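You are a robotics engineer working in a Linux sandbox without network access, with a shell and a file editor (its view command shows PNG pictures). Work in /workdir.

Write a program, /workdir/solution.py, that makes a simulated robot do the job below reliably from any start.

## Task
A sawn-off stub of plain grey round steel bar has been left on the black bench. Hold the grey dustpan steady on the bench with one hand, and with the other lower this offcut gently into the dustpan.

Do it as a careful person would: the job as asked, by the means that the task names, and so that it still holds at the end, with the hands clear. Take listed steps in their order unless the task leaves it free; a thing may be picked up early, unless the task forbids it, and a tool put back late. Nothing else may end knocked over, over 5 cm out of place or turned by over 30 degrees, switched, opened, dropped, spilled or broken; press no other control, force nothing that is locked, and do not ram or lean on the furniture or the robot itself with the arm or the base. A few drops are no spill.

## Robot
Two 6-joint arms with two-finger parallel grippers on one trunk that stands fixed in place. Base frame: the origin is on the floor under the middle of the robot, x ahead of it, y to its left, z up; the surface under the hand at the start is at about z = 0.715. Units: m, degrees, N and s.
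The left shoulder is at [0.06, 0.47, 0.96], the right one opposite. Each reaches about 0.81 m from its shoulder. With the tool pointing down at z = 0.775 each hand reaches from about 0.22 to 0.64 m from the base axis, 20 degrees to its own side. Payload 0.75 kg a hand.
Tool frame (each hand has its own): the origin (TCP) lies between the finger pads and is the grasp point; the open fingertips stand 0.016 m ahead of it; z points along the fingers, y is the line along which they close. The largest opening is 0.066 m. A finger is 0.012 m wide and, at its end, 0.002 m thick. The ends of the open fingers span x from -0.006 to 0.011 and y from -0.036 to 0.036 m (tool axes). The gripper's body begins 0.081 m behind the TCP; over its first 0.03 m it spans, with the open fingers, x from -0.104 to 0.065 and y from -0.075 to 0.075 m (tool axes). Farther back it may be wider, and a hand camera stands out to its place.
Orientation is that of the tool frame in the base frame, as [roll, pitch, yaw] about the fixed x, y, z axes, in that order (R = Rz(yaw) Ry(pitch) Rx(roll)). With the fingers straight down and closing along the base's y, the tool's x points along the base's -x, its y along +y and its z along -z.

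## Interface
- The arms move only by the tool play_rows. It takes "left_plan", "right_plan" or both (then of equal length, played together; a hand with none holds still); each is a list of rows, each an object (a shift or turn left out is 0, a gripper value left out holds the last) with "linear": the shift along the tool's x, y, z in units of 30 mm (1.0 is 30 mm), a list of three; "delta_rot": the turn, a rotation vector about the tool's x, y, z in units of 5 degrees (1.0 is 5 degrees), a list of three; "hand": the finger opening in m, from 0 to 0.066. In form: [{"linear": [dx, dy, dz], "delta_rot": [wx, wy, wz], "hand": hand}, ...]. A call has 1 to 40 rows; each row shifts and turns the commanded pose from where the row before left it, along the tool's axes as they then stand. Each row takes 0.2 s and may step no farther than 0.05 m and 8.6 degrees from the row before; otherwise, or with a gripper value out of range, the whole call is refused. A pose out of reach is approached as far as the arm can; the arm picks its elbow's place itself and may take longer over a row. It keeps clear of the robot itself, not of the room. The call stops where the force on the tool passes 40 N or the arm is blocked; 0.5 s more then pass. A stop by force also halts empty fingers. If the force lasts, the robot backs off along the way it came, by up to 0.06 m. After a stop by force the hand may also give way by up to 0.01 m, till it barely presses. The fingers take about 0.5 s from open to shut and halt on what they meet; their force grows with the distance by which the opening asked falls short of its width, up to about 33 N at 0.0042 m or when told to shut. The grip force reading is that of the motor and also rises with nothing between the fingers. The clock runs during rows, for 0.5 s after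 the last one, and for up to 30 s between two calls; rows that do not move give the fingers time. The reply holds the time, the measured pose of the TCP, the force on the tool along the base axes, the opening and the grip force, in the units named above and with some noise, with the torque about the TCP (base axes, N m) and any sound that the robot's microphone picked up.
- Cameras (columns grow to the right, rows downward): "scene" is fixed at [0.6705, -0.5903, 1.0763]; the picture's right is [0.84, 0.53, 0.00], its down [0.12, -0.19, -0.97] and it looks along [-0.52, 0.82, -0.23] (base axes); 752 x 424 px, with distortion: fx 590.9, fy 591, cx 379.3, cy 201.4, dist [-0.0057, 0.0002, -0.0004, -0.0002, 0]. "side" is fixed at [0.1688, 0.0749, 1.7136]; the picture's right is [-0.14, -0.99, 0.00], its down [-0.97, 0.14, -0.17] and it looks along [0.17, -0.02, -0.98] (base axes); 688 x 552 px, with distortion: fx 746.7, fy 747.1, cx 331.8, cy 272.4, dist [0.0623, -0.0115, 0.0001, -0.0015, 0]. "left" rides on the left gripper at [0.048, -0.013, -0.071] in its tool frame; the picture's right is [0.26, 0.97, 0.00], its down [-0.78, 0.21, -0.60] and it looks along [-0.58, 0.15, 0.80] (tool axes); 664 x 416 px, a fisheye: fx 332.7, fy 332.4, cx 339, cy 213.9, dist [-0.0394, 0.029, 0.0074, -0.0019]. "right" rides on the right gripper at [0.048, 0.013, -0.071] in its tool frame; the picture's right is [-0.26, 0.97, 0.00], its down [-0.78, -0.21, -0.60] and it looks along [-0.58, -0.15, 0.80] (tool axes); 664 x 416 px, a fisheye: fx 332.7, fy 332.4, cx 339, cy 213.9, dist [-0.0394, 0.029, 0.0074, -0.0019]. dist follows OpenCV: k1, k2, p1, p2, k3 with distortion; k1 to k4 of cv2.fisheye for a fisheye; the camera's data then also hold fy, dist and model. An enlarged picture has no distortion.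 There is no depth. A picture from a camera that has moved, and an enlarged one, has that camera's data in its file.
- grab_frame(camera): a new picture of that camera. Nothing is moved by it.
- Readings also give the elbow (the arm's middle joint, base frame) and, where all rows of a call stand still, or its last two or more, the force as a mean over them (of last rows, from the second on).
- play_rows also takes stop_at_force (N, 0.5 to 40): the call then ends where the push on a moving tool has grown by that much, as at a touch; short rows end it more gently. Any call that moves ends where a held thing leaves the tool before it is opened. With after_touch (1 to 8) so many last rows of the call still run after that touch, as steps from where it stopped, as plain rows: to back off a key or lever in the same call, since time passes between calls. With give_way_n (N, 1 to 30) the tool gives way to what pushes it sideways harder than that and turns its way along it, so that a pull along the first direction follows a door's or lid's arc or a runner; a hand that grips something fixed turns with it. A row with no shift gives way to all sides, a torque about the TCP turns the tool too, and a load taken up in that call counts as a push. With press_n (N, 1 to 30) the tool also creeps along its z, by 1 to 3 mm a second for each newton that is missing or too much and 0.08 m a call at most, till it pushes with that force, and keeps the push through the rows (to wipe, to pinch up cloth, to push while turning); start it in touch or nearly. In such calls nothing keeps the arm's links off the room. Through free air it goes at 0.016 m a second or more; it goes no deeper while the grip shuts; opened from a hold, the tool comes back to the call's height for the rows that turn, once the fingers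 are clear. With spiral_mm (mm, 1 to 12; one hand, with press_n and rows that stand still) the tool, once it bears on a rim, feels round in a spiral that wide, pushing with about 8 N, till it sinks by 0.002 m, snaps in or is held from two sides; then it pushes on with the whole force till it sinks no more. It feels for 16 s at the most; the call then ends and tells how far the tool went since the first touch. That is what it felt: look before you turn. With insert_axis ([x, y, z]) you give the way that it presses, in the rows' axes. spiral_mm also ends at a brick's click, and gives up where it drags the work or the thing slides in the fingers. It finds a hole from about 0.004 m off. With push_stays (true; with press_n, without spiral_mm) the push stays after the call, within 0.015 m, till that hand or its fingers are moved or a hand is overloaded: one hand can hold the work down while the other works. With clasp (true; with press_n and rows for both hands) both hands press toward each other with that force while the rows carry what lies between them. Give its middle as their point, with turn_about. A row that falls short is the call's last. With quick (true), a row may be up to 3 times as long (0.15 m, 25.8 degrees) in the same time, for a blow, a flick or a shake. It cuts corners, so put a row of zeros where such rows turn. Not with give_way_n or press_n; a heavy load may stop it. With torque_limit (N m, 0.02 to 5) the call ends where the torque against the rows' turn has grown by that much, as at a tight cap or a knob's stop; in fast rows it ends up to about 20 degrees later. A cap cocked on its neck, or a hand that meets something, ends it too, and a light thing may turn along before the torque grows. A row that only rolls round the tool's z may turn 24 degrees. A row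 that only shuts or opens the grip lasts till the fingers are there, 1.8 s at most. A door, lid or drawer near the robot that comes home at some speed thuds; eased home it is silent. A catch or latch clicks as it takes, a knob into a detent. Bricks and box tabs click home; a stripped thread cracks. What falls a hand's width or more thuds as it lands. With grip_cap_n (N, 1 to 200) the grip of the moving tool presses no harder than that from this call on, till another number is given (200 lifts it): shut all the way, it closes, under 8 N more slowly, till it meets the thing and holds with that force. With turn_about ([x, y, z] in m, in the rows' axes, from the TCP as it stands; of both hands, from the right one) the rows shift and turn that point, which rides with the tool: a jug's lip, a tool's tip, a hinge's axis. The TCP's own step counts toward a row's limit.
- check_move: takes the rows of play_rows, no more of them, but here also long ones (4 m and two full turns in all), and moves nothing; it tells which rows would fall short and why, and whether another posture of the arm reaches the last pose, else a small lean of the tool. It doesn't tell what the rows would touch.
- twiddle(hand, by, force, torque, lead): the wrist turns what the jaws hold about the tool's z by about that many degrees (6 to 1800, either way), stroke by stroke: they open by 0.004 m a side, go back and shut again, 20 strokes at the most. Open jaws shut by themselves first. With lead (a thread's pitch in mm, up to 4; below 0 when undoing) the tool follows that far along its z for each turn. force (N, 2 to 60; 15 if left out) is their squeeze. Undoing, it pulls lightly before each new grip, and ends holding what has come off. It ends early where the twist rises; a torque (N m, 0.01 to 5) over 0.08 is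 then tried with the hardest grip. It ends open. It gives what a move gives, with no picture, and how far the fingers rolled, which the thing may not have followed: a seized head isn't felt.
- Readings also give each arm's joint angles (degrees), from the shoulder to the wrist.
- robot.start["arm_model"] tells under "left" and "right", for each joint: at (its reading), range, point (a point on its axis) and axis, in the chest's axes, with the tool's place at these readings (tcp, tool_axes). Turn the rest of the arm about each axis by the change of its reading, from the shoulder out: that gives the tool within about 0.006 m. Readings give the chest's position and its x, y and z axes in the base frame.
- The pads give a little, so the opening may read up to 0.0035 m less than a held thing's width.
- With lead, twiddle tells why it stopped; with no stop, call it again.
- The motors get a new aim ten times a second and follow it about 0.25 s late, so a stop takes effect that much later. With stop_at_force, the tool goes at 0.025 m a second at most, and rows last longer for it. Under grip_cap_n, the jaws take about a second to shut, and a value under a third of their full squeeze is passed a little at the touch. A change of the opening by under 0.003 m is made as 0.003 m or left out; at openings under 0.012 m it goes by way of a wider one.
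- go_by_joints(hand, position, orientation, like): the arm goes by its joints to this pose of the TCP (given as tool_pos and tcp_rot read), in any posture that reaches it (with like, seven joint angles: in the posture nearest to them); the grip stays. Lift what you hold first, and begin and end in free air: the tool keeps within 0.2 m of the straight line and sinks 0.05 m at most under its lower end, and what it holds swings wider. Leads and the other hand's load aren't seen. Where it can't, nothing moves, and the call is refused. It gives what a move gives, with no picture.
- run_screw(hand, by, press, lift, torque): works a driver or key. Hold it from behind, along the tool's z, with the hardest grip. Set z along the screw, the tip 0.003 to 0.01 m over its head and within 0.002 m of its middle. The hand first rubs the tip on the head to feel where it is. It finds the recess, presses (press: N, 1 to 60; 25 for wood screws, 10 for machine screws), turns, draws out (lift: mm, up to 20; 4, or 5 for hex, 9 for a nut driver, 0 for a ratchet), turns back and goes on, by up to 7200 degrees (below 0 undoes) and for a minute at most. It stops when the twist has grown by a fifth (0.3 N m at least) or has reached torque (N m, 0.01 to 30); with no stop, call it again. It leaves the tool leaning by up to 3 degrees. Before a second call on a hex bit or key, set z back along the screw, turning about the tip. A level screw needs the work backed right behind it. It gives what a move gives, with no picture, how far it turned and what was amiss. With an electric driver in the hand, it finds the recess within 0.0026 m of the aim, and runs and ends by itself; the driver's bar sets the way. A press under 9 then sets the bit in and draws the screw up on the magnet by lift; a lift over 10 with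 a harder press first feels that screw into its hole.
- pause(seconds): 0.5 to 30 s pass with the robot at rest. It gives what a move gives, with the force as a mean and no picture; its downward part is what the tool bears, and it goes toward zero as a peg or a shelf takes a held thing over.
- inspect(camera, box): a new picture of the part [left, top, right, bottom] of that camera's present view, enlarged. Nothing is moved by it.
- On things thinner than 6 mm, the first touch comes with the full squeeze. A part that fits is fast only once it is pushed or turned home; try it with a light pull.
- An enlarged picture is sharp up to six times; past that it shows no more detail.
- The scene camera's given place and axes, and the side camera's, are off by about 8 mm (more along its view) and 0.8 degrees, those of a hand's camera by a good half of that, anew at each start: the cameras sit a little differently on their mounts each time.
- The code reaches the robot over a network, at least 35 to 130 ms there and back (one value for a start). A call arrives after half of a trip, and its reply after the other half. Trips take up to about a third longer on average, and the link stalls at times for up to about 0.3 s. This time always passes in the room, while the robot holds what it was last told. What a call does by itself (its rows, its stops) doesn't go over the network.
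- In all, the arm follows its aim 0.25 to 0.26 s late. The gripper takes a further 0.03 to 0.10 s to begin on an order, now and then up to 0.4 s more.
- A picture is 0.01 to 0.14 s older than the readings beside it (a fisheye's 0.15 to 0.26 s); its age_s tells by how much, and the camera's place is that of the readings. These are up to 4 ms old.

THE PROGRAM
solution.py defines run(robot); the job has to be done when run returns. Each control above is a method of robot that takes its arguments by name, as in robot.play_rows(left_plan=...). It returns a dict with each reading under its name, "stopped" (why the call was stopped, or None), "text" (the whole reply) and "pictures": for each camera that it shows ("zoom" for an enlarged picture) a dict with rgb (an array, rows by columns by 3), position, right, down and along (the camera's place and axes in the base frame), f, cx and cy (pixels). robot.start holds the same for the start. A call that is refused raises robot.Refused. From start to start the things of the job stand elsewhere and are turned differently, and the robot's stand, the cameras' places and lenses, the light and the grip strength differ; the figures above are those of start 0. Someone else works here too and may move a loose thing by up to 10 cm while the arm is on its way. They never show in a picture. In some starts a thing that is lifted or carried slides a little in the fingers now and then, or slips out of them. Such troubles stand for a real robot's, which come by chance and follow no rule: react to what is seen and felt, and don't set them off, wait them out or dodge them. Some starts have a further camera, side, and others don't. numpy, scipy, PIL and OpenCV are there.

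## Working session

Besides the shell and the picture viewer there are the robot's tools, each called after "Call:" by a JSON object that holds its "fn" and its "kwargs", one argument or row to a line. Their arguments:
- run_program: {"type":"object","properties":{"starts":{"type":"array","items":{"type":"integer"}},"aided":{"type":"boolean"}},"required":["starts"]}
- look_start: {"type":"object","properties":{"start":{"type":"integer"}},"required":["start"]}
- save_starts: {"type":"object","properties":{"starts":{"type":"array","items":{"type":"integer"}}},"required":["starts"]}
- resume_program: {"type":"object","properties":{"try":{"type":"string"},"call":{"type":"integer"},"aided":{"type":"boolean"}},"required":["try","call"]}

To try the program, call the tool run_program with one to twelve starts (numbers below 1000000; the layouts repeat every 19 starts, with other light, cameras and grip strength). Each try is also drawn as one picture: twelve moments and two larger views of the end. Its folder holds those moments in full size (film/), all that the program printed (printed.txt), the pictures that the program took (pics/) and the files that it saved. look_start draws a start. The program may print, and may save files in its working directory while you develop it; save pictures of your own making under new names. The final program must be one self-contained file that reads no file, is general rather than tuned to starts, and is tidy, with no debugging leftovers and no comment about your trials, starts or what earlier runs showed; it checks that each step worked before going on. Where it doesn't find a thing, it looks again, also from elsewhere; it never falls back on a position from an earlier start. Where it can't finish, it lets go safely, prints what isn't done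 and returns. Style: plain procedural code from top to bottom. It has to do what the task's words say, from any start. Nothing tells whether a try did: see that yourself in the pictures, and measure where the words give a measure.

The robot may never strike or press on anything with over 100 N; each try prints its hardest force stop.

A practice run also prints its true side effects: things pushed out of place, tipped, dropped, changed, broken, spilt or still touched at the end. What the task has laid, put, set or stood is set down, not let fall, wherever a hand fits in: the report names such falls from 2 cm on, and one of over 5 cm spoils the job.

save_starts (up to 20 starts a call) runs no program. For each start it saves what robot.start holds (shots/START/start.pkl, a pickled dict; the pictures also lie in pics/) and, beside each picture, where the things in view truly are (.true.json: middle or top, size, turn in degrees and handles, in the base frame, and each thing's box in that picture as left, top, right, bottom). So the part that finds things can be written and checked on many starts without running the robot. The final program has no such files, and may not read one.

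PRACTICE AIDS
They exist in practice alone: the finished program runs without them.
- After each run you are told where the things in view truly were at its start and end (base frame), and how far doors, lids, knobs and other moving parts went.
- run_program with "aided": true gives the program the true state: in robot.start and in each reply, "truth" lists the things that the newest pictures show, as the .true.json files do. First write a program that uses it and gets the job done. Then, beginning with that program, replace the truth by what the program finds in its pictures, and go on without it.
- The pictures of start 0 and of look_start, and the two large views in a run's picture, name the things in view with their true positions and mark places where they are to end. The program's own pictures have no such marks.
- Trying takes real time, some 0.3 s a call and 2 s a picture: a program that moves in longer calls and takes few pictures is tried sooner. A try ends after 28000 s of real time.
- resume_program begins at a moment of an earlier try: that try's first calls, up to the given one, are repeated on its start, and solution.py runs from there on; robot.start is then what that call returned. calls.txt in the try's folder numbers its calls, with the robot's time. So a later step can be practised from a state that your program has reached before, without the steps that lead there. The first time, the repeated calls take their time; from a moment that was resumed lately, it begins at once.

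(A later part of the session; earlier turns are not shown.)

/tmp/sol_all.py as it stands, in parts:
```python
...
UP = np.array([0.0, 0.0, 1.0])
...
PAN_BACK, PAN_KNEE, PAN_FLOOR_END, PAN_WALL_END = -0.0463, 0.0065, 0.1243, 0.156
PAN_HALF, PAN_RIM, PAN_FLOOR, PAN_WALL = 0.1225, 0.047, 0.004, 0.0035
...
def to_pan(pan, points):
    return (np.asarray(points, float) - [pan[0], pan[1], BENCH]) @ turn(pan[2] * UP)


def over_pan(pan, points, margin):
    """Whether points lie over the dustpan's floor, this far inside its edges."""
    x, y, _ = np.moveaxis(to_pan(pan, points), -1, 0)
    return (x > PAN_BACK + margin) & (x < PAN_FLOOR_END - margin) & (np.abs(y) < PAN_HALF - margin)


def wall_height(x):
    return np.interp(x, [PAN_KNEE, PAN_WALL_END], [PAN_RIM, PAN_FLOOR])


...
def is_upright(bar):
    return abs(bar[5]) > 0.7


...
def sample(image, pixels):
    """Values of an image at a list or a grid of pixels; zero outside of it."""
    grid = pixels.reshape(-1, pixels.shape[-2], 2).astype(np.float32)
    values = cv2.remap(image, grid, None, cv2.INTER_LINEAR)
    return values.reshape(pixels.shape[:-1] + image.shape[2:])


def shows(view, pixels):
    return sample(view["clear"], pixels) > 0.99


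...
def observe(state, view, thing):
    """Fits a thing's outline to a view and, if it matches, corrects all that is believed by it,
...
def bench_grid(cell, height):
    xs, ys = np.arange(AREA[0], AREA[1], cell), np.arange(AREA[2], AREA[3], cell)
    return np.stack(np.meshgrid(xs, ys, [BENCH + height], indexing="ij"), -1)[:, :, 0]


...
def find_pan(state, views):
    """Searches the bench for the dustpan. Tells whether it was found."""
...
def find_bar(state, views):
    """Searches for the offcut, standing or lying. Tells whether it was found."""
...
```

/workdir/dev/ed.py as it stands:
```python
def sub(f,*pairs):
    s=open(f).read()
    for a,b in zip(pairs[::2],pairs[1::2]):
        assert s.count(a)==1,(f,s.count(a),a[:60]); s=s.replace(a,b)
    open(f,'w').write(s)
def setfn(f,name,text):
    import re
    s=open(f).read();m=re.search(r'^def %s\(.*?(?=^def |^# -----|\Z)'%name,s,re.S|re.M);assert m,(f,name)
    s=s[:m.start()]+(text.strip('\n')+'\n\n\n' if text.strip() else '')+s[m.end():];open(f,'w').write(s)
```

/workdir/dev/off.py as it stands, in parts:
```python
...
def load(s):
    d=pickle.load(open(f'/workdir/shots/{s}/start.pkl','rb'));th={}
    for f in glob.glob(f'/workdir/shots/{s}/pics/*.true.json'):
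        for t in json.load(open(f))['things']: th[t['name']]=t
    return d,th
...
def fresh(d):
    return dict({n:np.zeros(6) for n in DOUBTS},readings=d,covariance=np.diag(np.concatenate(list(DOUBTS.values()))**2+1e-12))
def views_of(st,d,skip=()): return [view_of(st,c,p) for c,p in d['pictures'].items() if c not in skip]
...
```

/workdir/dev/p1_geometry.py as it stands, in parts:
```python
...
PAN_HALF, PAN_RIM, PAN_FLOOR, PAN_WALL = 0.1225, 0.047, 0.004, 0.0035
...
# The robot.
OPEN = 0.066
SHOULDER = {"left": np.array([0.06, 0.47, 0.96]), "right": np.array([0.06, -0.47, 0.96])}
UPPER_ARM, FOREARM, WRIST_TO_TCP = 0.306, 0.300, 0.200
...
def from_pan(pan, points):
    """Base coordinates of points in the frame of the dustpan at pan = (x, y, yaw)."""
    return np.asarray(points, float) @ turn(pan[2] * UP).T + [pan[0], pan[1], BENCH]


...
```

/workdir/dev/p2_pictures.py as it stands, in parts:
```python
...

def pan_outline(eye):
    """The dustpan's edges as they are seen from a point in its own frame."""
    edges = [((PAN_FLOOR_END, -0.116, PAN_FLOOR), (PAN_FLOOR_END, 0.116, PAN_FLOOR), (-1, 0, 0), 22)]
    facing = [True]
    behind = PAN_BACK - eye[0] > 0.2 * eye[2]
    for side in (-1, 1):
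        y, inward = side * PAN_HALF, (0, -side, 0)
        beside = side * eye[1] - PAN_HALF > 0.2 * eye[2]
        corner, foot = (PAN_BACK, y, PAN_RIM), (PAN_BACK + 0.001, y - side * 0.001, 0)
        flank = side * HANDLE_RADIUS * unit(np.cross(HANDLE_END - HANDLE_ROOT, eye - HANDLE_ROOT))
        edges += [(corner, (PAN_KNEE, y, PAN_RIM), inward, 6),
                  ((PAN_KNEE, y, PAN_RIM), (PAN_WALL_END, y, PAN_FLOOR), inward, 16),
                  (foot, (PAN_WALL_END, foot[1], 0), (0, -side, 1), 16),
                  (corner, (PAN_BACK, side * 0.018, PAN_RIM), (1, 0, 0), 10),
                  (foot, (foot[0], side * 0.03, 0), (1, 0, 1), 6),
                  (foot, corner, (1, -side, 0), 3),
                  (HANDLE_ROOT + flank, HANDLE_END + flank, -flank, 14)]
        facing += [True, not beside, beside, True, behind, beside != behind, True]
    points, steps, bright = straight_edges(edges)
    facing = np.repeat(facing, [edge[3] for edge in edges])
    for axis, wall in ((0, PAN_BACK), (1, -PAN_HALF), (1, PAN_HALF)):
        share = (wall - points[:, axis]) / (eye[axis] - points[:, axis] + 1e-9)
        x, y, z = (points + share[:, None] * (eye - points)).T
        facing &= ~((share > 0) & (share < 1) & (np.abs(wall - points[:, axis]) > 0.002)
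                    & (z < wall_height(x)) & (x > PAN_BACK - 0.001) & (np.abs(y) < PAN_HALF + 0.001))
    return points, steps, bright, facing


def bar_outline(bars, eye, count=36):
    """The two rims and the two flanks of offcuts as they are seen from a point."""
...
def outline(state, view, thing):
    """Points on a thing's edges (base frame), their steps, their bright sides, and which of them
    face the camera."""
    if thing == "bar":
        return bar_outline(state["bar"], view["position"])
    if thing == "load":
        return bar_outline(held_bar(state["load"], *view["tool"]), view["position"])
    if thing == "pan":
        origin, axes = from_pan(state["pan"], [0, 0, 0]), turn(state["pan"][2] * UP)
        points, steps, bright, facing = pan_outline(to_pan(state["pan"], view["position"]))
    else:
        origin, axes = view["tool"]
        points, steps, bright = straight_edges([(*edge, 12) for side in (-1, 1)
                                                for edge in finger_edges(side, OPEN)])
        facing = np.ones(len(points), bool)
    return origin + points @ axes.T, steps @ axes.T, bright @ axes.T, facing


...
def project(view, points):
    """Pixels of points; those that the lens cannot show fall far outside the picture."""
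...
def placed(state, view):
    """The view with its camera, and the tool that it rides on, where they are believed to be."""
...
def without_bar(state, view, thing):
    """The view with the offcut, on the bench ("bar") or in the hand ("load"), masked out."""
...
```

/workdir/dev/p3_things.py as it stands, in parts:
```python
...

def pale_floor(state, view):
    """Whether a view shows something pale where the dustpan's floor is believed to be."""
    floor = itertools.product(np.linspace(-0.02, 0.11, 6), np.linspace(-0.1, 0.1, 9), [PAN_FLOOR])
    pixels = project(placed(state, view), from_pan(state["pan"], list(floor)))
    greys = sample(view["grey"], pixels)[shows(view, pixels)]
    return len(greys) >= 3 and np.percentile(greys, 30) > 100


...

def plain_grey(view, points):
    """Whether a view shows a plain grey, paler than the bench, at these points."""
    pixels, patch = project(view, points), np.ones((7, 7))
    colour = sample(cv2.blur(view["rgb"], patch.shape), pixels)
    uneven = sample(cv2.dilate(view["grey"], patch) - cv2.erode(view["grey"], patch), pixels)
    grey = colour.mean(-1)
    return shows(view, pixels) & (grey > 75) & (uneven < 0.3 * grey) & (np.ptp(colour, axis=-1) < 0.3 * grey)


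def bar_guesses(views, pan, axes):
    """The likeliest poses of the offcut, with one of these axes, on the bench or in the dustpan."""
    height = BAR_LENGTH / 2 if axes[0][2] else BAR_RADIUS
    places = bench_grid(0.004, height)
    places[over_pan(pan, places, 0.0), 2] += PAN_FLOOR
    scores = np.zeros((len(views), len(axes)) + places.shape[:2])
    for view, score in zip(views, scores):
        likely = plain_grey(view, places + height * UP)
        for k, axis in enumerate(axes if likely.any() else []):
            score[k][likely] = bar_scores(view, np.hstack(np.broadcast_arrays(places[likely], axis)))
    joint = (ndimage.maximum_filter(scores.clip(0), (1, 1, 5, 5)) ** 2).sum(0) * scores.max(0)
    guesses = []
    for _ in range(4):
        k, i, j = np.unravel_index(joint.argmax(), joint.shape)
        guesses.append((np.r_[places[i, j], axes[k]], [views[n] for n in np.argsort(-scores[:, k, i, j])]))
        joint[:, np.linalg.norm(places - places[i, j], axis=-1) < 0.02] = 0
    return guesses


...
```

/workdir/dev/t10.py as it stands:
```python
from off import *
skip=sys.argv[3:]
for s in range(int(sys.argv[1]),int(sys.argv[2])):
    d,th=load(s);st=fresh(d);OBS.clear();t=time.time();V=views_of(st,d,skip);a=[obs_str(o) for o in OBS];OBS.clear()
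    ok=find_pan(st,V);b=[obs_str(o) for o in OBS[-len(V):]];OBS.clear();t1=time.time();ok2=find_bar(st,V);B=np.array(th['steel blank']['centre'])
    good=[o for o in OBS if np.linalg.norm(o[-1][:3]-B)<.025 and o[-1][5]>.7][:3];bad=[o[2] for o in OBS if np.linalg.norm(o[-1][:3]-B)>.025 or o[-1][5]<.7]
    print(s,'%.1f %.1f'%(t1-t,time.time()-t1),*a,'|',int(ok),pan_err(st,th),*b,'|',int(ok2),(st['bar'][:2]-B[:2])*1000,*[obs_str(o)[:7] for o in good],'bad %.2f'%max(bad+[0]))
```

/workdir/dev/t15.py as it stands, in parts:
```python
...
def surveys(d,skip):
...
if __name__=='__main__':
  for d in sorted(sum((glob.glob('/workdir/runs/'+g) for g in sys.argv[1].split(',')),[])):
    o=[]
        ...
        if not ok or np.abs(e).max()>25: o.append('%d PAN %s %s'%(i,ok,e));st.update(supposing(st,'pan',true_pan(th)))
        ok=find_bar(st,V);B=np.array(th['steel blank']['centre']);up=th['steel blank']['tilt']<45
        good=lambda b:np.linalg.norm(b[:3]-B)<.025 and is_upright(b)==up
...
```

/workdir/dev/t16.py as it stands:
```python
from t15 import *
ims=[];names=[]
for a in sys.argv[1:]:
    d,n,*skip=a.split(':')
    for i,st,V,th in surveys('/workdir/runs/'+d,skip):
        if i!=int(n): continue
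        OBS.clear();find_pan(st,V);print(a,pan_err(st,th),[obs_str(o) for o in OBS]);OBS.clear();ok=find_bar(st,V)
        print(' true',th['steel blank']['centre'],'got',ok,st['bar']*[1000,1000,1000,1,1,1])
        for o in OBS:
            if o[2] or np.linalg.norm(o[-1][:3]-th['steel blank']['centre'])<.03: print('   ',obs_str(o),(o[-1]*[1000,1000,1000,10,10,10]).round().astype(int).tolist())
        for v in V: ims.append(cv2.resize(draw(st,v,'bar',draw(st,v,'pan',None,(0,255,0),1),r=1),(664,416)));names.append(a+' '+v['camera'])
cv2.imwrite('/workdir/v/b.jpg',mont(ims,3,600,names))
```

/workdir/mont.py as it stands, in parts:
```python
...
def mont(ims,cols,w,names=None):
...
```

View /workdir/v/b.jpg

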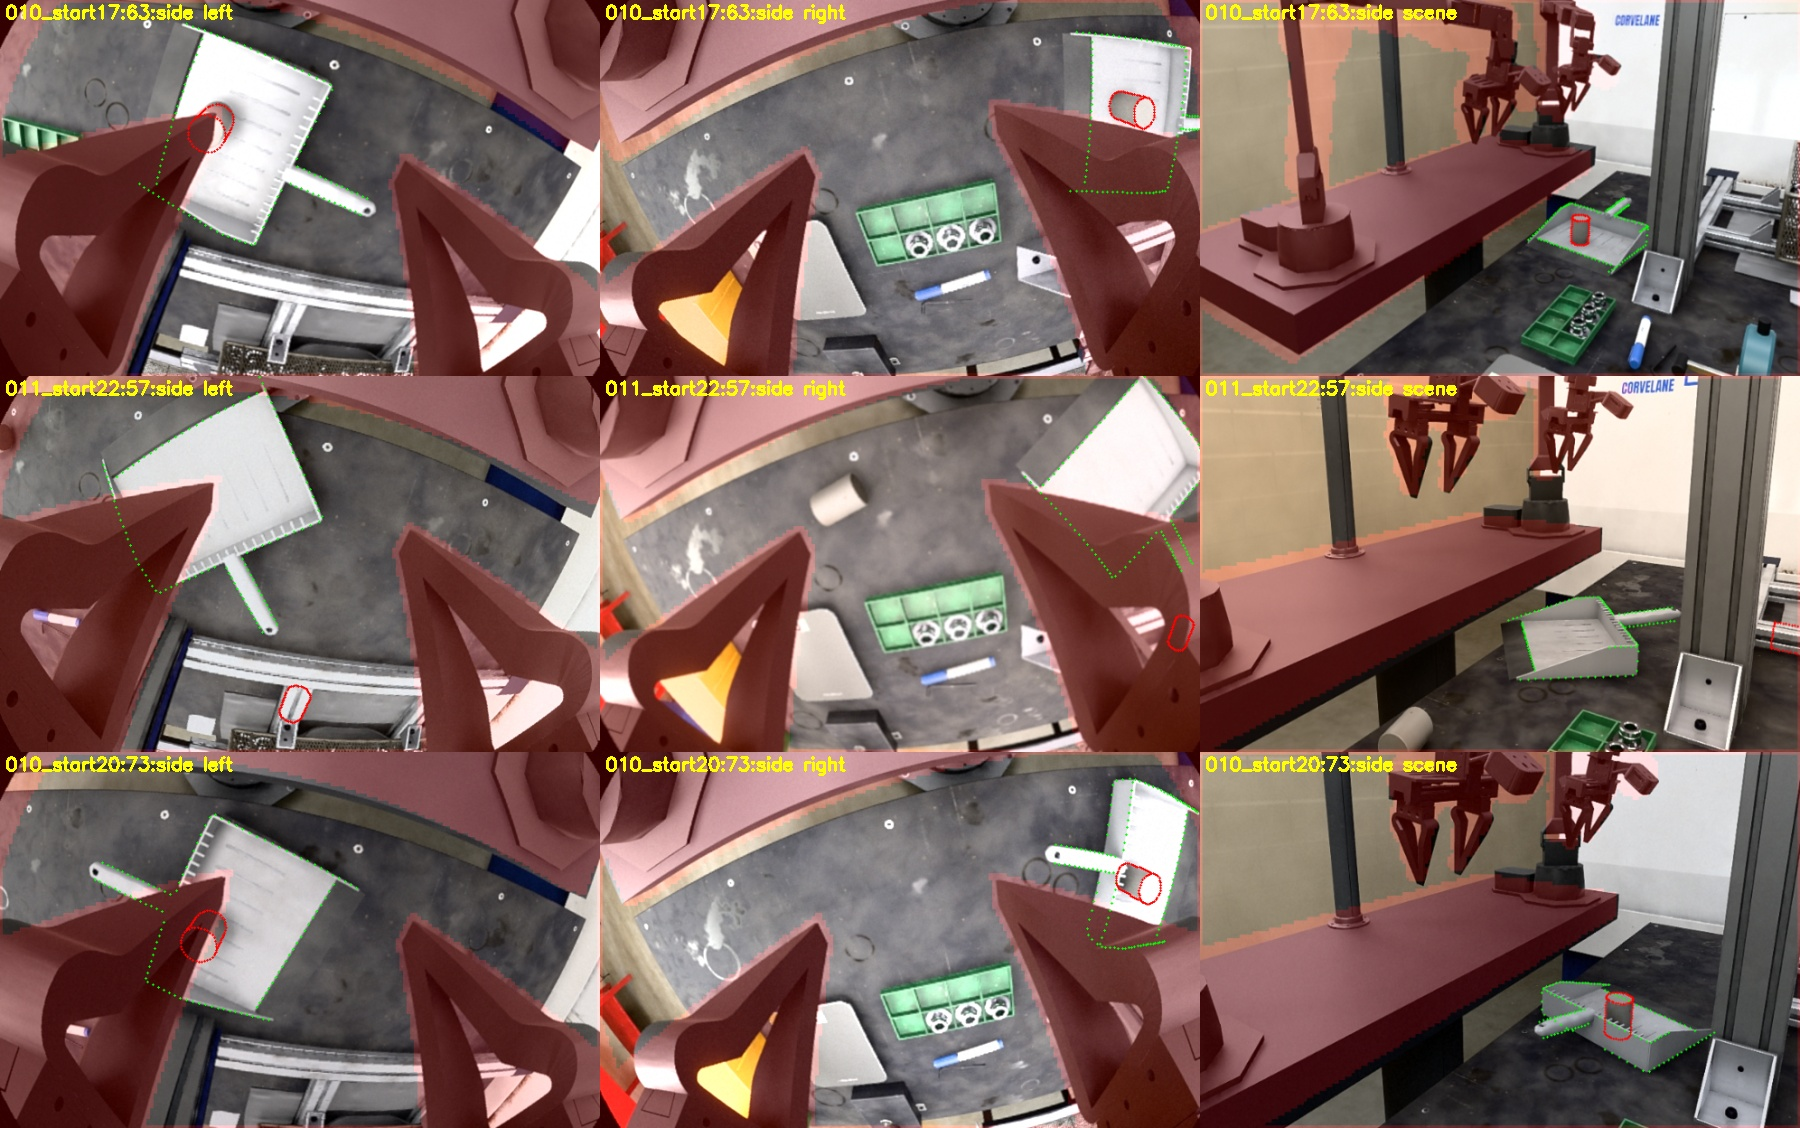

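```bash
cd /workdir/dev; export OMP_NUM_THREADS=1; python3 - <<'EOF'
from ed import *
sub('p2_pictures.py','''    facing = np.repeat(facing, [edge[3] for edge in edges])
    for axis, wall in ((0, PAN_BACK), (1, -PAN_HALF), (1, PAN_HALF)):
        share = (wall - points[:, axis]) / (eye[axis] - points[:, axis] + 1e-9)
        x, y, z = (points + share[:, None] * (eye - points)).T
        facing &= ~((share > 0) & (share < 1) & (np.abs(wall - points[:, axis]) > 0.002)
                    & (z < wall_height(x)) & (x > PAN_BACK - 0.001) & (np.abs(y) < PAN_HALF + 0.001))
    return points, steps, bright, facing
''','''    facing = np.repeat(facing, [edge[3] for edge in edges])
    return points, steps, bright, facing & ~behind_walls(points, eye)
''','''def pan_outline(''','''def behind_walls(points, eye):
    """Whether the dustpan's walls hide points from the eye, all in the dustpan's frame."""
    hidden = np.zeros(len(points), bool)
    for axis, wall in ((0, PAN_BACK), (1, -PAN_HALF), (1, PAN_HALF)):
        share = (wall - points[:, axis]) / (eye[axis] - points[:, axis] + 1e-9)
        x, y, z = (points + share[:, None] * (eye - points)).T
        hidden |= ((share > 0) & (share < 1) & (np.abs(wall - points[:, axis]) > 0.002)
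                   & (z < wall_height(x)) & (x > PAN_BACK - 0.001) & (np.abs(y) < PAN_HALF + 0.001))
    return hidden


def pan_outline(''','''        return bar_outline(state["bar"], view["position"])
''','''        points, steps, inward, facing = bar_outline(state["bar"], view["position"])
        hidden = behind_walls(to_pan(state["pan"], points), to_pan(state["pan"], view["position"]))
        return points, steps, inward, facing & ~hidden
''')
EOF
cat > t17.py <<'EOF'
from t15 import *
import off
def plain(st,v):
    v=placed(st,v);px=project(v,outline(st,v,'bar')[0]).astype(np.int32);m=cv2.fillConvexPoly(np.zeros(v['grey'].shape,'u1'),cv2.convexHull(px),1);m=cv2.erode(m,np.ones((7,7)))&(v['clear']>.99)
    l=np.log(v['grey']+15);lap=np.abs(l-cv2.GaussianBlur(l,(0,0),2.5))[m>0];c=v['rgb'][m>0]
    if len(lap)<10: return None
    return np.percentile(lap,[50,75]).tolist()+[np.percentile(np.ptp(c,axis=1)/(c.mean(1)+15),75),np.median(c)]
R=[];o0=off.observe
def ob(st,v,thing):
    r=o0(st,v,thing)
    if thing=='bar' and r:
        p=plain(st,v);dist=np.linalg.norm(st['bar'][:3]-B)
        if p: R.append([0 if dist>.05 else 1 if dist<.03 and is_upright(st['bar'])==up else 2,['left','right','scene','side'].index(v['camera']),r,FIT[0],*p,*st['bar'][:2],is_upright(st['bar']),over_pan(st['pan'],st['bar'][:3],0)])
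    return r
off.observe=ob
for d in sorted(sum((glob.glob('/workdir/runs/'+g) for g in sys.argv[1].split(',')),[])):
    for i,st,V,th in list(surveys(d,()))[:4]:
        B=np.array(th['steel blank']['centre']);up=th['steel blank']['tilt']<45
        find_pan(st,V);s=dict(st);find_bar(s,V);V=[without_bar(s,v,'bar') for v in V];find_bar(dict(st),V);find_bar(dict(st),V[:-1])
np.save(sys.argv[2],np.array(R,float))
EOF
python3 t17.py '009_*,011_*' /tmp/r1.npy & python3 t17.py '010_*' /tmp/r2.npy; wait; python3 - <<'EOF'
import numpy as np
np.set_printoptions(precision=3,suppress=True,linewidth=200)
R=np.vstack([np.load('/tmp/r1.npy'),np.load('/tmp/r2.npy')])
for k,n in((1,'true'),(0,'false'),(2,'near')):
    for cams in((0,1),(2,),(3,)):
        m=(R[:,0]==k)&np.isin(R[:,1],cams)
        if m.any(): print(n,cams,m.sum(),*[(nm,np.percentile(R[m,c],[2,10,50,90,98]).round(3 if c<7 else 0).tolist()) for nm,c in(('match',3),('lap50',4),('lap75',5),('sat',6),('grey',7))][:5 if k<2 else 1])
EOF
```

```text
true (0, 1) 74 ('match', [0.571, 0.658, 0.782, 0.865, 0.913]) ('lap50', [0.004, 0.005, 0.01, 0.024, 0.033]) ('lap75', [0.01, 0.017, 0.039, 0.079, 0.102]) ('sat', [0.023, 0.027, 0.066, 0.136, 0.157]) ('grey', [69.0, 96.0, 202.0, 232.0, 249.0])
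true (2,) 51 ('match', [0.744, 0.795, 0.894, 0.938, 0.948]) ('lap50', [0.009, 0.012, 0.017, 0.028, 0.04]) ('lap75', [0.031, 0.034, 0.042, 0.073, 0.098]) ('sat', [0.025, 0.035, 0.062, 0.17, 0.238]) ('grey', [72.0, 81.0, 98.0, 115.0, 128.0])
true (3,) 50 ('match', [0.572, 0.7, 0.775, 0.918, 0.967]) ('lap50', [0.005, 0.008, 0.017, 0.038, 0.044]) ('lap75', [0.017, 0.022, 0.056, 0.125, 0.136]) ('sat', [0.014, 0.021, 0.068, 0.111, 0.132]) ('grey', [128.0, 162.0, 187.0, 204.0, 213.0])
false (0, 1) 130 ('match', [0.505, 0.515, 0.602, 0.769, 0.787]) ('lap50', [0.004, 0.006, 0.021, 0.07, 0.091]) ('lap75', [0.008, 0.016, 0.06, 0.153, 0.173]) ('sat', [0.016, 0.023, 0.061, 0.279, 0.294]) ('grey', [65.0, 85.0, 179.0, 232.0, 253.0])
false (2,) 159 ('match', [0.503, 0.512, 0.568, 0.652, 0.695]) ('lap50', [0.004, 0.006, 0.013, 0.034, 0.1]) ('lap75', [0.012, 0.017, 0.037, 0.094, 0.203]) ('sat', [0.017, 0.021, 0.074, 0.178, 0.203]) ('grey', [75.0, 81.0, 123.0, 170.0, 185.0])
false (3,) 251 ('match', [0.502, 0.513, 0.586, 0.723, 0.863]) ('lap50', [0.004, 0.007, 0.014, 0.044, 0.091]) ('lap75', [0.01, 0.017, 0.035, 0.127, 0.166]) ('sat', [0.013, 0.027, 0.097, 0.265, 0.286]) ('grey', [80.0, 87.0, 150.0, 238.0, 254.0])
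near (0, 1) 1 ('match', [0.743, 0.743, 0.743, 0.743, 0.743])
near (3,) 2 ('match', [0.519, 0.521, 0.529, 0.536, 0.538])
```

```bash
cd /workdir/dev; python3 - <<'EOF'
import numpy as np
R=np.vstack([np.load('/tmp/r1.npy'),np.load('/tmp/r2.npy')])
F=R[(R[:,0]==0)&(R[:,2]>.42)];seen=set()
for r in F[np.argsort(-F[:,2])]:
    k=(r[1],round(r[8],2),round(r[9],2))
    if k in seen: continue
    seen.add(k);print('%s m%.2f lap%.3f sat%.2f g%d at %.2f,%.2f %s%s'%(['le','ri','sc','si'][int(r[1])],r[3],r[4],r[6],r[7],r[8],r[9],'LU'[int(r[10])],' p'[int(r[11])]),end=' | ' if len(seen)%2 else '\n')
EOF
```

```text
si m0.88 lap0.012 sat0.23 g155 at 0.47,-0.24 L  | si m0.86 lap0.016 sat0.19 g149 at 0.47,-0.28 L 
si m0.86 lap0.012 sat0.20 g152 at 0.47,-0.18 L  | si m0.86 lap0.016 sat0.19 g149 at 0.47,-0.29 L 
ri m0.79 lap0.022 sat0.28 g174 at 0.47,-0.29 L  | ri m0.79 lap0.013 sat0.28 g194 at 0.46,-0.24 L 
ri m0.78 lap0.019 sat0.21 g150 at 0.40,-0.24 L  | le m0.77 lap0.045 sat0.16 g244 at 0.68,0.30 L 
le m0.77 lap0.051 sat0.06 g254 at 0.67,0.30 L  | ri m0.77 lap0.014 sat0.29 g177 at 0.46,-0.25 L 
si m0.76 lap0.027 sat0.28 g140 at 0.48,-0.18 L  | si m0.76 lap0.011 sat0.27 g149 at 0.47,-0.20 L 
si m0.76 lap0.017 sat0.24 g145 at 0.47,-0.34 L  | si m0.74 lap0.029 sat0.28 g140 at 0.49,-0.18 L 
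le m0.74 lap0.042 sat0.04 g247 at 0.63,0.31 L  | ri m0.74 lap0.012 sat0.28 g161 at 0.42,-0.24 L 
si m0.74 lap0.009 sat0.03 g87 at 0.28,-0.02 L  | le m0.73 lap0.077 sat0.08 g68 at 0.67,0.20 L 
si m0.73 lap0.013 sat0.24 g143 at 0.43,-0.24 L  | si m0.73 lap0.024 sat0.24 g139 at 0.43,-0.12 L 
si m0.72 lap0.010 sat0.03 g87 at 0.29,-0.02 L  | si m0.72 lap0.011 sat0.27 g148 at 0.46,-0.20 L 
si m0.79 lap0.078 sat0.08 g238 at 0.52,-0.26 U  | le m0.72 lap0.074 sat0.04 g221 at 0.69,0.35 L 
si m0.72 lap0.008 sat0.17 g95 at 0.30,-0.00 L  | si m0.70 lap0.031 sat0.32 g96 at 0.41,-0.17 L 
si m0.70 lap0.092 sat0.03 g207 at 0.51,-0.19 U  | sc m0.70 lap0.032 sat0.02 g131 at 0.58,-0.03 L 
si m0.69 lap0.008 sat0.04 g236 at 0.60,-0.03 L  | si m0.69 lap0.093 sat0.03 g199 at 0.52,-0.19 U 
sc m0.68 lap0.034 sat0.07 g142 at 0.59,-0.06 L  | si m0.67 lap0.029 sat0.27 g138 at 0.49,-0.17 L 
ri m0.67 lap0.026 sat0.14 g114 at 0.67,-0.08 L  | si m0.95 lap0.019 sat0.06 g131 at 0.38,0.33 Lp
si m0.66 lap0.006 sat0.04 g94 at 0.30,-0.01 L  | le m0.65 lap0.009 sat0.02 g207 at 0.24,0.15 Lp
sc m0.65 lap0.016 sat0.15 g156 at 0.58,-0.08 L  | 
```

```bash
cd /workdir/dev; export OMP_NUM_THREADS=1; cat > t18.py <<'EOF'
from t15 import *
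R=[]
def go(st,V,th):
    if not(find_pan(st,V) and find_bar(st,V)): return
    for v in V:
        v=placed(st,v);top=st['bar'][:3]+(.03 if is_upright(st['bar']) else .0225)*UP;px=project(v,top[None])
        if not observe(dict(st),v,'bar')>.3 or not shows(v,px): continue
        c=sample(cv2.blur(v['rgb'],(7,7)),px)[0];g=bench_grid(.01,0)[12:38,15:-15];p=project(v,g);b=sample(v['grey'],p)[shows(v,p)]
        un=sample(cv2.dilate(v['grey'],np.ones((7,7)))-cv2.erode(v['grey'],np.ones((7,7))),px)[0]
        R.append([['left','right','scene','side'].index(v['camera']),c.mean(),c.mean()/np.percentile(b,40),(c[1]-(c[0]+c[2])/2)/c.mean(),(c[0]-c[2])/c.mean(),un/c.mean()])
if sys.argv[1]=='s':
    for s in range(40): d,th=load(s);st=fresh(d);go(st,views_of(st,d),th)
else:
    for d in sorted(glob.glob('/workdir/runs/01[01]*')):
        for i,st,V,th in list(surveys(d,()))[1:4]: go(st,V,th)
R=np.array(R)
for cams in((0,1),(2,),(3,)):
    m=np.isin(R[:,0],cams);print(cams,m.sum(),*[(n,np.percentile(R[m,c+1],[0,5,50,95,100]).round(2 if c else 0).tolist()) for c,n in enumerate(('grey','ratio','green','warm','uneven'))])
EOF
python3 t18.py s > /tmp/a.txt & python3 t18.py r > /tmp/b.txt; wait; cat /tmp/a.txt /tmp/b.txt
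```

```text
(0, 1) 40 ('grey', [142.0, 163.0, 241.0, 255.0, 255.0]) ('ratio', [1.34, 1.83, 2.08, 2.45, 2.53]) ('green', [-0.01, -0.01, 0.0, 0.05, 0.28]) ('warm', [-0.15, -0.09, 0.02, 0.11, 0.13]) ('uneven', [0.0, 0.0, 0.01, 0.06, 0.37])
(2,) 40 ('grey', [79.0, 121.0, 154.0, 190.0, 233.0]) ('ratio', [1.13, 2.11, 3.06, 3.66, 4.07]) ('green', [-0.02, -0.01, 0.01, 0.03, 0.31]) ('warm', [-0.13, -0.07, 0.04, 0.14, 0.2]) ('uneven', [0.01, 0.01, 0.03, 0.29, 1.43])
(3,) 34 ('grey', [127.0, 159.0, 196.0, 215.0, 221.0]) ('ratio', [2.04, 2.32, 2.74, 3.17, 3.2]) ('green', [-0.01, -0.01, 0.0, 0.02, 0.26]) ('warm', [-0.11, -0.07, 0.05, 0.12, 0.15]) ('uneven', [0.01, 0.01, 0.02, 0.05, 0.41])
(0, 1) 23 ('grey', [184.0, 193.0, 225.0, 244.0, 247.0]) ('ratio', [1.87, 1.91, 2.11, 2.32, 2.57]) ('green', [-0.03, -0.01, -0.0, 0.01, 0.02]) ('warm', [-0.11, -0.1, 0.04, 0.12, 0.12]) ('uneven', [0.01, 0.01, 0.02, 0.05, 0.05])
(2,) 22 ('grey', [137.0, 140.0, 154.0, 172.0, 184.0]) ('ratio', [2.55, 2.56, 2.92, 3.38, 3.52]) ('green', [-0.01, -0.01, 0.0, 0.01, 0.01]) ('warm', [-0.07, -0.05, 0.03, 0.18, 0.19]) ('uneven', [0.01, 0.02, 0.07, 0.22, 0.44])
(3,) 18 ('grey', [170.0, 172.0, 197.0, 213.0, 214.0]) ('ratio', [2.16, 2.26, 2.54, 2.8, 2.85]) ('green', [-0.01, -0.01, -0.01, 0.02, 0.02]) ('warm', [-0.1, -0.1, 0.06, 0.11, 0.12]) ('uneven', [0.01, 0.01, 0.03, 0.15, 0.18])
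```

```bash
cd /workdir/dev; export OMP_NUM_THREADS=1; python3 - <<'EOF'
from ed import *
setfn('p3_things.py','plain_grey','')
setfn('p3_things.py','pale_floor','''
def plain_grey(view, points):
    """Whether a view shows a plain grey, much paler than the bench, at these points."""
    bench = project(view, bench_grid(0.02, 0.0))
    bench = np.percentile(np.r_[50, sample(view["grey"], bench)[shows(view, bench)]], 30)
    pixels, patch = project(view, points), np.ones((7, 7))
    red, green, blue = np.moveaxis(sample(cv2.blur(view["rgb"], patch.shape), pixels), -1, 0)
    uneven = sample(cv2.dilate(view["grey"], patch) - cv2.erode(view["grey"], patch), pixels)
    grey = (red + blue) / 2
    return (shows(view, pixels) & (grey > 1.5 * bench) & (uneven < 0.35 * grey)
            & (np.abs(green - grey) < 0.09 * grey) & (np.abs(red - blue) < 0.33 * grey))


def pale_floor(state, view):
    """Whether a view shows mostly plain grey where the dustpan's floor is believed to be."""
    floor = itertools.product(np.linspace(-0.02, 0.11, 6), np.linspace(-0.1, 0.1, 9), [PAN_FLOOR])
    view, floor = placed(state, view), from_pan(state["pan"], list(floor))
    return plain_grey(view, floor).sum() > 0.4 * shows(view, project(view, floor)).sum()
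''')
sub('p3_things.py','''        likely = plain_grey(view, places + height * UP)
''','''        likely = plain_grey(view, places + height * UP) & in_reach
''','''    scores = np.zeros((len(views), len(axes)) + places.shape[:2])
''','''    in_reach = np.linalg.norm(places[..., :2], axis=-1) < REACH
    scores = np.zeros((len(views), len(axes)) + places.shape[:2])
''')
sub('p1_geometry.py','''OPEN = 0.066
''','''OPEN, REACH = 0.066, 0.65
''')
EOF
python3 t10.py 20 40 | cut -d'|' -f2- | tr -s ' ' > /tmp/a.txt & python3 t10.py 0 40 side | tr -s ' ' | sed 's/ [0-9.]* [0-9.]* ri.*le[^|]*| \([01] \[[^]]*\]\)\(.*|\)/ \1 |/' > /tmp/b.txt; wait; cat /tmp/a.txt /tmp/b.txt
```

```text
 1 [ 4.9 -2. -0. ] si 0.96/1.00/1 sc 0.82/1.00/3 ri 0.89/0.62/1 le 0.96/0.48/1 | 1 [ 3.7 -1.3] sc 0.90 si 0.74 ri 0.86 bad 0.00
 1 [0.6 3.6 0.2] le 0.93/1.00/0 si 0.97/0.64/4 sc 0.82/1.00/1 ri 0.89/0.52/2 | 1 [3.1 7.1] si 0.83 ri 0.71 sc 0.86 bad 0.43
 1 [-1.3 1.7 -0.2] si 0.94/0.99/1 le 0.95/0.77/2 sc 0.85/1.00/1 ri 0.94/0.49/1 | 1 [-1.8 4. ] si 0.92 sc 0.88 ri 0.78 bad 0.36
 1 [-6.8 -4.4 -0.1] si 0.97/1.00/0 sc 0.63/1.00/1 le 0.97/0.54/3 ri 0.91/0.38/2 | 1 [-8.2 -2.2] sc 0.85 si 0.73 ri 0.69 bad 0.25
 1 [ 0.4 3.1 -0.1] si 0.96/0.96/1 sc 0.90/1.00/2 ri 0.87/0.62/1 le 0.97/0.35/2 | 1 [1.2 3.4] sc 0.88 ri 0.77 si 0.73 bad 0.00
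 1 [ 0.5 -2. -0.1] si 0.92/0.97/0 sc 0.71/1.00/2 ri 0.82/0.58/3 le 0.90/0.39/1 | 1 [ 0.4 -1.8] sc 0.83 si 0.76 ri 0.85 bad 0.00
 1 [ 2.3 -5.2 -0.5] le 0.95/1.00/0 sc 0.79/1.00/0 si 0.97/0.89/0 ri 0.94/0.41/0 | 1 [ 1.9 -2.6] sc 0.85 si 0.87 le 0.71 bad 0.49
 1 [-4.5 -2.5 -0.2] si 0.96/1.00/0 sc 0.84/0.97/6 le 0.95/0.68/2 ri 0.87/0.39/4 | 1 [220.2 387.4] si 0.87 bad 0.41
 1 [-4.2 -0.9 0.3] si 0.97/0.89/1 sc 0.64/1.00/3 le 0.95/0.64/1 ri 0.96/0.40/0 | 1 [-6.7 1.5] sc 0.88 ri 0.70 bad 0.18
 1 [ 1.1 -5.2 0.3] si 0.95/0.93/1 sc 0.75/1.00/4 le 0.94/0.62/4 ri 0.87/0.56/2 | 1 [-0.1 -6.8] sc 0.90 si 0.72 ri 0.81 bad 0.00
 1 [-1.9 -3.3 -0.5] si 0.93/0.82/1 sc 0.88/1.00/1 le 0.95/0.52/1 ri 0.93/0.68/2 | 1 [-3.3 -2. ] si 0.89 sc 0.90 ri 0.84 bad 0.00
 1 [ 1.9 -5.6 0.5] sc 0.87/0.97/1 si 0.94/0.59/1 ri 0.95/0.57/0 le 0.81/0.16/2 | 1 [ 2.5 -5.5] sc 0.94 si 0.90 ri 0.78 bad 0.19
 1 [-0. -1.7 0.3] sc 0.87/0.85/0 si 0.97/0.55/1 le 0.97/0.54/0 ri 0.94/0.60/0 | 1 [ 2.5 -2.3] ri 0.90 si 0.86 sc 0.80 bad 0.00
 1 [ 0.4 -2. 0.4] si 0.96/0.71/0 le 0.95/0.67/1 sc 0.68/1.00/2 ri 0.91/0.56/1 | 1 [ 2.1 -0.5] sc 0.91 si 0.90 ri 0.71 bad 0.00
 1 [-1.1 1.2 0.3] si 0.94/0.93/0 sc 0.92/1.00/1 le 0.93/0.67/1 ri 0.86/0.46/1 | 1 [-0.2 0.5] sc 0.90 ri 0.87 bad 0.56
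 1 [ 0.4 -3.5 0.7] si 0.98/0.96/0 sc 0.93/0.96/1 le 0.94/0.56/1 ri 0.97/0.29/1 | 1 [ 1.5 -2.4] sc 0.90 si 0.71 ri 0.80 bad 0.00
 1 [-4.1 -4.5 0.5] sc 0.91/0.95/3 si 0.95/0.84/1 le 0.95/0.63/1 ri 0.96/0.58/2 | 1 [-1.7 -4.1] sc 0.86 ri 0.78 si 0.80 bad 0.19
 1 [ 1.9 -6.5 -0.3] si 0.95/0.85/0 sc 0.88/1.00/1 le 0.93/0.69/1 ri 0.90/0.52/2 | 1 [ 3.9 -4.9] sc 0.85 si 0.81 ri 0.79 bad 0.00
 1 [ 4.9 -5.2 -0.1] si 0.94/1.00/1 sc 0.61/1.00/0 ri 0.95/0.49/1 le 0.96/0.33/0 | 1 [ 5.2 -4.3] sc 0.87 ri 0.84 si 0.81 bad 0.17
 1 [ 4.9 -3.5 0.4] si 0.97/1.00/1 sc 0.81/1.00/1 ri 0.91/0.42/1 le 0.96/0.38/0 | 1 [ 4.6 -5. ] sc 0.93 si 0.73 ri 0.83 bad 0.25
0 1 [-2.7 1.2 -0.5] | 1 [-3.9 2. ] sc 0.89 ri 0.76 sc 0.85 bad 0.25
1 1 [ 5.5 -0.7 -0.2] | 1 [2.9 0.3] sc 0.87 ri 0.89 bad 0.00
2 1 [2.8 2.4 0.7] | 1 [6. 3.9] sc 0.78 ri 0.76 bad 0.22
3 1 [-9.9 -6.4 -2.9] | 1 [-23.3 -1.1] sc 0.88 sc 0.91 bad 0.54
4 1 [-7.5 -3. 0.6] | 1 [-3.5 -1.7] sc 0.85 ri 0.73 sc 0.81 bad 0.21
5 1 [ 1.3 -1.6 -0.4] | 1 [-0.3 -1. ] sc 0.91 ri 0.76 bad 0.23
6 1 [-6.3 -3.2 0.3] | 1 [-5.4 -3.7] sc 0.80 bad 0.00
7 1 [-1.4 -4.1 -0.4] | 1 [-5.2 -6.9] sc 0.85 ri 0.76 ri 0.75 bad 0.27
8 1 [4.8 0.3 0. ] | 1 [7.3 0.2] sc 0.87 sc 0.85 bad 0.71
9 0 [-410. -216. 97.] | 1 [-6.4 7.2] ri 0.86 bad 0.58
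10 1 [-2.9 5. -0.7] | 1 [-3.7 6.2] sc 0.91 ri 0.69 ri 0.75 bad 0.00
11 1 [-3.2 7.6 -0.4] | 1 [-4. 9.4] sc 0.94 ri 0.82 bad 0.00
12 1 [-0.4 7.5 0.4] | 1 [-1.2 6.1] sc 0.91 sc 0.91 bad 0.32
13 1 [2.8 3.4 0.5] | 1 [5.6 3. ] sc 0.89 ri 0.80 bad 0.22
14 1 [ 0.2 -2. 0.2] | 1 [ 1.6 -2.2] sc 0.86 ri 0.80 bad 0.23
15 1 [ -2.3 -10.4 0.5] | 1 [ -0.5 -10.4] sc 0.91 ri 0.77 bad 0.29
16 1 [ -3.1 -10.7 0.2] | 1 [-2.6 -9.5] sc 0.89 ri 0.79 ri 0.78 bad 0.25
17 1 [-11.7 17.1 -1.3] | 1 [-14.6 20.6] sc 0.90 sc 0.89 bad 0.41
18 1 [-2.6 -2.3 -0.7] | 1 [-3.4 2.8] sc 0.81 ri 0.75 bad 0.21
19 1 [ 2.1 -5.9 -0.2] | 1 [ 1.9 -4.9] sc 0.93 ri 0.79 sc 0.92 bad 0.28
20 1 [ 2.5 -7.9 0.5] | 1 [ 3.6 -8.2] sc 0.90 ri 0.87 bad 0.31
21 1 [3.5 7. 0.8] | 1 [5.2 7.9] sc 0.86 ri 0.71 ri 0.63 bad 0.44
22 1 [-1.3 -2. -0.1] | 1 [-1. 0.] sc 0.88 ri 0.78 le 0.65 bad 0.20
23 1 [-9.2 -1.8 -0.5] | 1 [-13.1 1.6] sc 0.85 ri 0.68 ri 0.55 bad 0.24
24 1 [-1.5 10.3 -0.1] | 1 [0.1 9.7] sc 0.88 ri 0.76 sc 0.88 bad 0.17
25 1 [-1.4 -0.8 -0.8] | 1 [-4.1 0.4] sc 0.83 ri 0.85 ri 0.88 bad 0.00
26 1 [ 1.7 -5.6 -0.3] | 1 [ 3. -3.3] sc 0.85 le 0.71 ri 0.74 bad 0.26
27 1 [-1.4 -0.4 -0. ] | 1 [0.8 6. ] sc 0.75 bad 0.25
28 1 [-15.5 8.4 -0.8] | 1 [-18. 10.1] sc 0.91 ri 0.66 sc 0.90 bad 0.00
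29 1 [ 8.8 -17.8 0.8] | 1 [ 8.7 -20.1] sc 0.88 ri 0.81 ri 0.81 bad 0.00
30 1 [-5.2 1.6 -0.7] | 1 [-6.9 4. ] sc 0.90 ri 0.82 bad 0.00
31 1 [ 1.6 -3.6 0.5] | 1 [ 1.8 -2.5] sc 0.93 ri 0.77 ri 0.70 bad 0.31
32 1 [ 0.2 -1.5 0.3] | 1 [ 3.1 -1.7] ri 0.90 sc 0.79 bad 0.28
33 1 [ 8.6 -2.4 0.3] | 1 [ 8.2 -1.1] sc 0.90 ri 0.70 ri 0.68 bad 0.20
34 1 [-2.1 -2.5 0.6] | 1 [-0. -3.] sc 0.90 ri 0.87 bad 0.00
35 1 [ 4.8 -4.2 0.5] | 1 [ 4. -2.9] sc 0.90 ri 0.79 sc 0.90 bad 0.00
36 1 [-4.5 -4.1 0.5] | 1 [-2. -3.4] ri 0.77 sc 0.85 bad 0.00
37 1 [ 4.8 -3.4 -0.3] | 1 [ 6.1 -0.4] sc 0.85 ri 0.78 bad 0.21
38 1 [ 4. -3.7 -0.1] | 1 [ 4.3 -3.2] sc 0.87 ri 0.84 bad 0.17
39 1 [ 4.4 -4.5 0.2] | 1 [ 3.6 -6.5] sc 0.93 ri 0.84 ri 0.86 bad 0.27
```

```bash
cd /workdir/dev; export OMP_NUM_THREADS=1; python3 - <<'EOF'
from ed import *
sub('t16.py',"    for i,st,V,th in surveys('/workdir/runs/'+d,skip):","    if d=='s': D,th=load(n);st=fresh(D);S=[(int(n),st,views_of(st,D,skip),th)]\n    else: S=surveys('/workdir/runs/'+d,skip)\n    for i,st,V,th in S:","mont(ims,3,600,names)","mont(ims,4 if len(ims)>9 else 3,480 if len(ims)>9 else 600,names)")
EOF
python3 t16.py s:27 s:9:side s:3:side
```

```text
s:27 [-6.3 -3.5 -0.2] ['si 0.96/1.00/0', 'sc 0.84/0.97/6', 'le 0.95/0.68/2', 'ri 0.87/0.39/4']
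 true [0.232, -0.153, 0.745] got True [452.2 234.4 741.5   0.4  -0.9   0. ]
    si 0.87/0.73/0 [224, -156, 745, 0, 0, 10]
    si 0.52/1.00/0 [419, 232, 749, 0, 0, 10]
    sc 0.53/1.00/3 [585, 79, 738, 0, -10, 0]
    si 0.59/1.00/0 [268, 163, 742, 4, -9, 0]
    le 0.60/1.00/1 [452, 234, 741, 4, -9, 0]
    si 0.65/1.00/1 [452, 234, 741, 4, -9, 0]
s:9:side [-410. -216.   97.] ['sc! 0.34/1.00/2', 'le! 0.18/0.45/1', 'ri! 0.16/0.39/1', 'sc! 0.34/1.00/2', 'le! 0.18/0.45/1', 'ri! 0.16/0.39/1', 'sc! 0.34/1.00/2', 'le! 0.18/0.45/1', 'ri! 0.16/0.39/1']
 true [0.307, -0.156, 0.745] got True [ 300.6 -148.8  744.9    0.    -0.     1. ]
    ri 0.86/1.00/0 [301, -149, 745, 0, 0, 10]
    sc 0.75/1.00/0 [342, -183, 745, 0, 0, 10]
    sc 0.57/1.00/0 [536, 150, 745, 0, 0, 10]
    sc 0.55/1.00/1 [529, 168, 745, 0, 0, 10]
    sc 0.65/1.00/2 [322, -172, 737, 8, -6, 0]
    sc 0.58/1.00/0 [529, 143, 737, -10, -2, 0]
    sc 0.71/1.00/1 [336, -177, 738, 8, -6, 0]
    ri 0.51/1.00/0 [304, -144, 737, -2, -10, 0]
s:3:side [-11.5  -5.7  -3.3] ['le 0.95/0.66/1', 'ri 0.93/0.54/3', 'sc! 0.46/1.00/3']
 true [0.3, -0.229, 0.745] got True [ 276.7 -230.1  744.8    0.    -0.     1. ]
    sc 0.88/1.00/0 [299, -236, 745, 0, 0, 10]
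    ri 0.72/1.00/0 [273, -229, 745, 0, 0, 10]
    sc 0.91/1.00/3 [277, -230, 745, 0, 0, 10]
```

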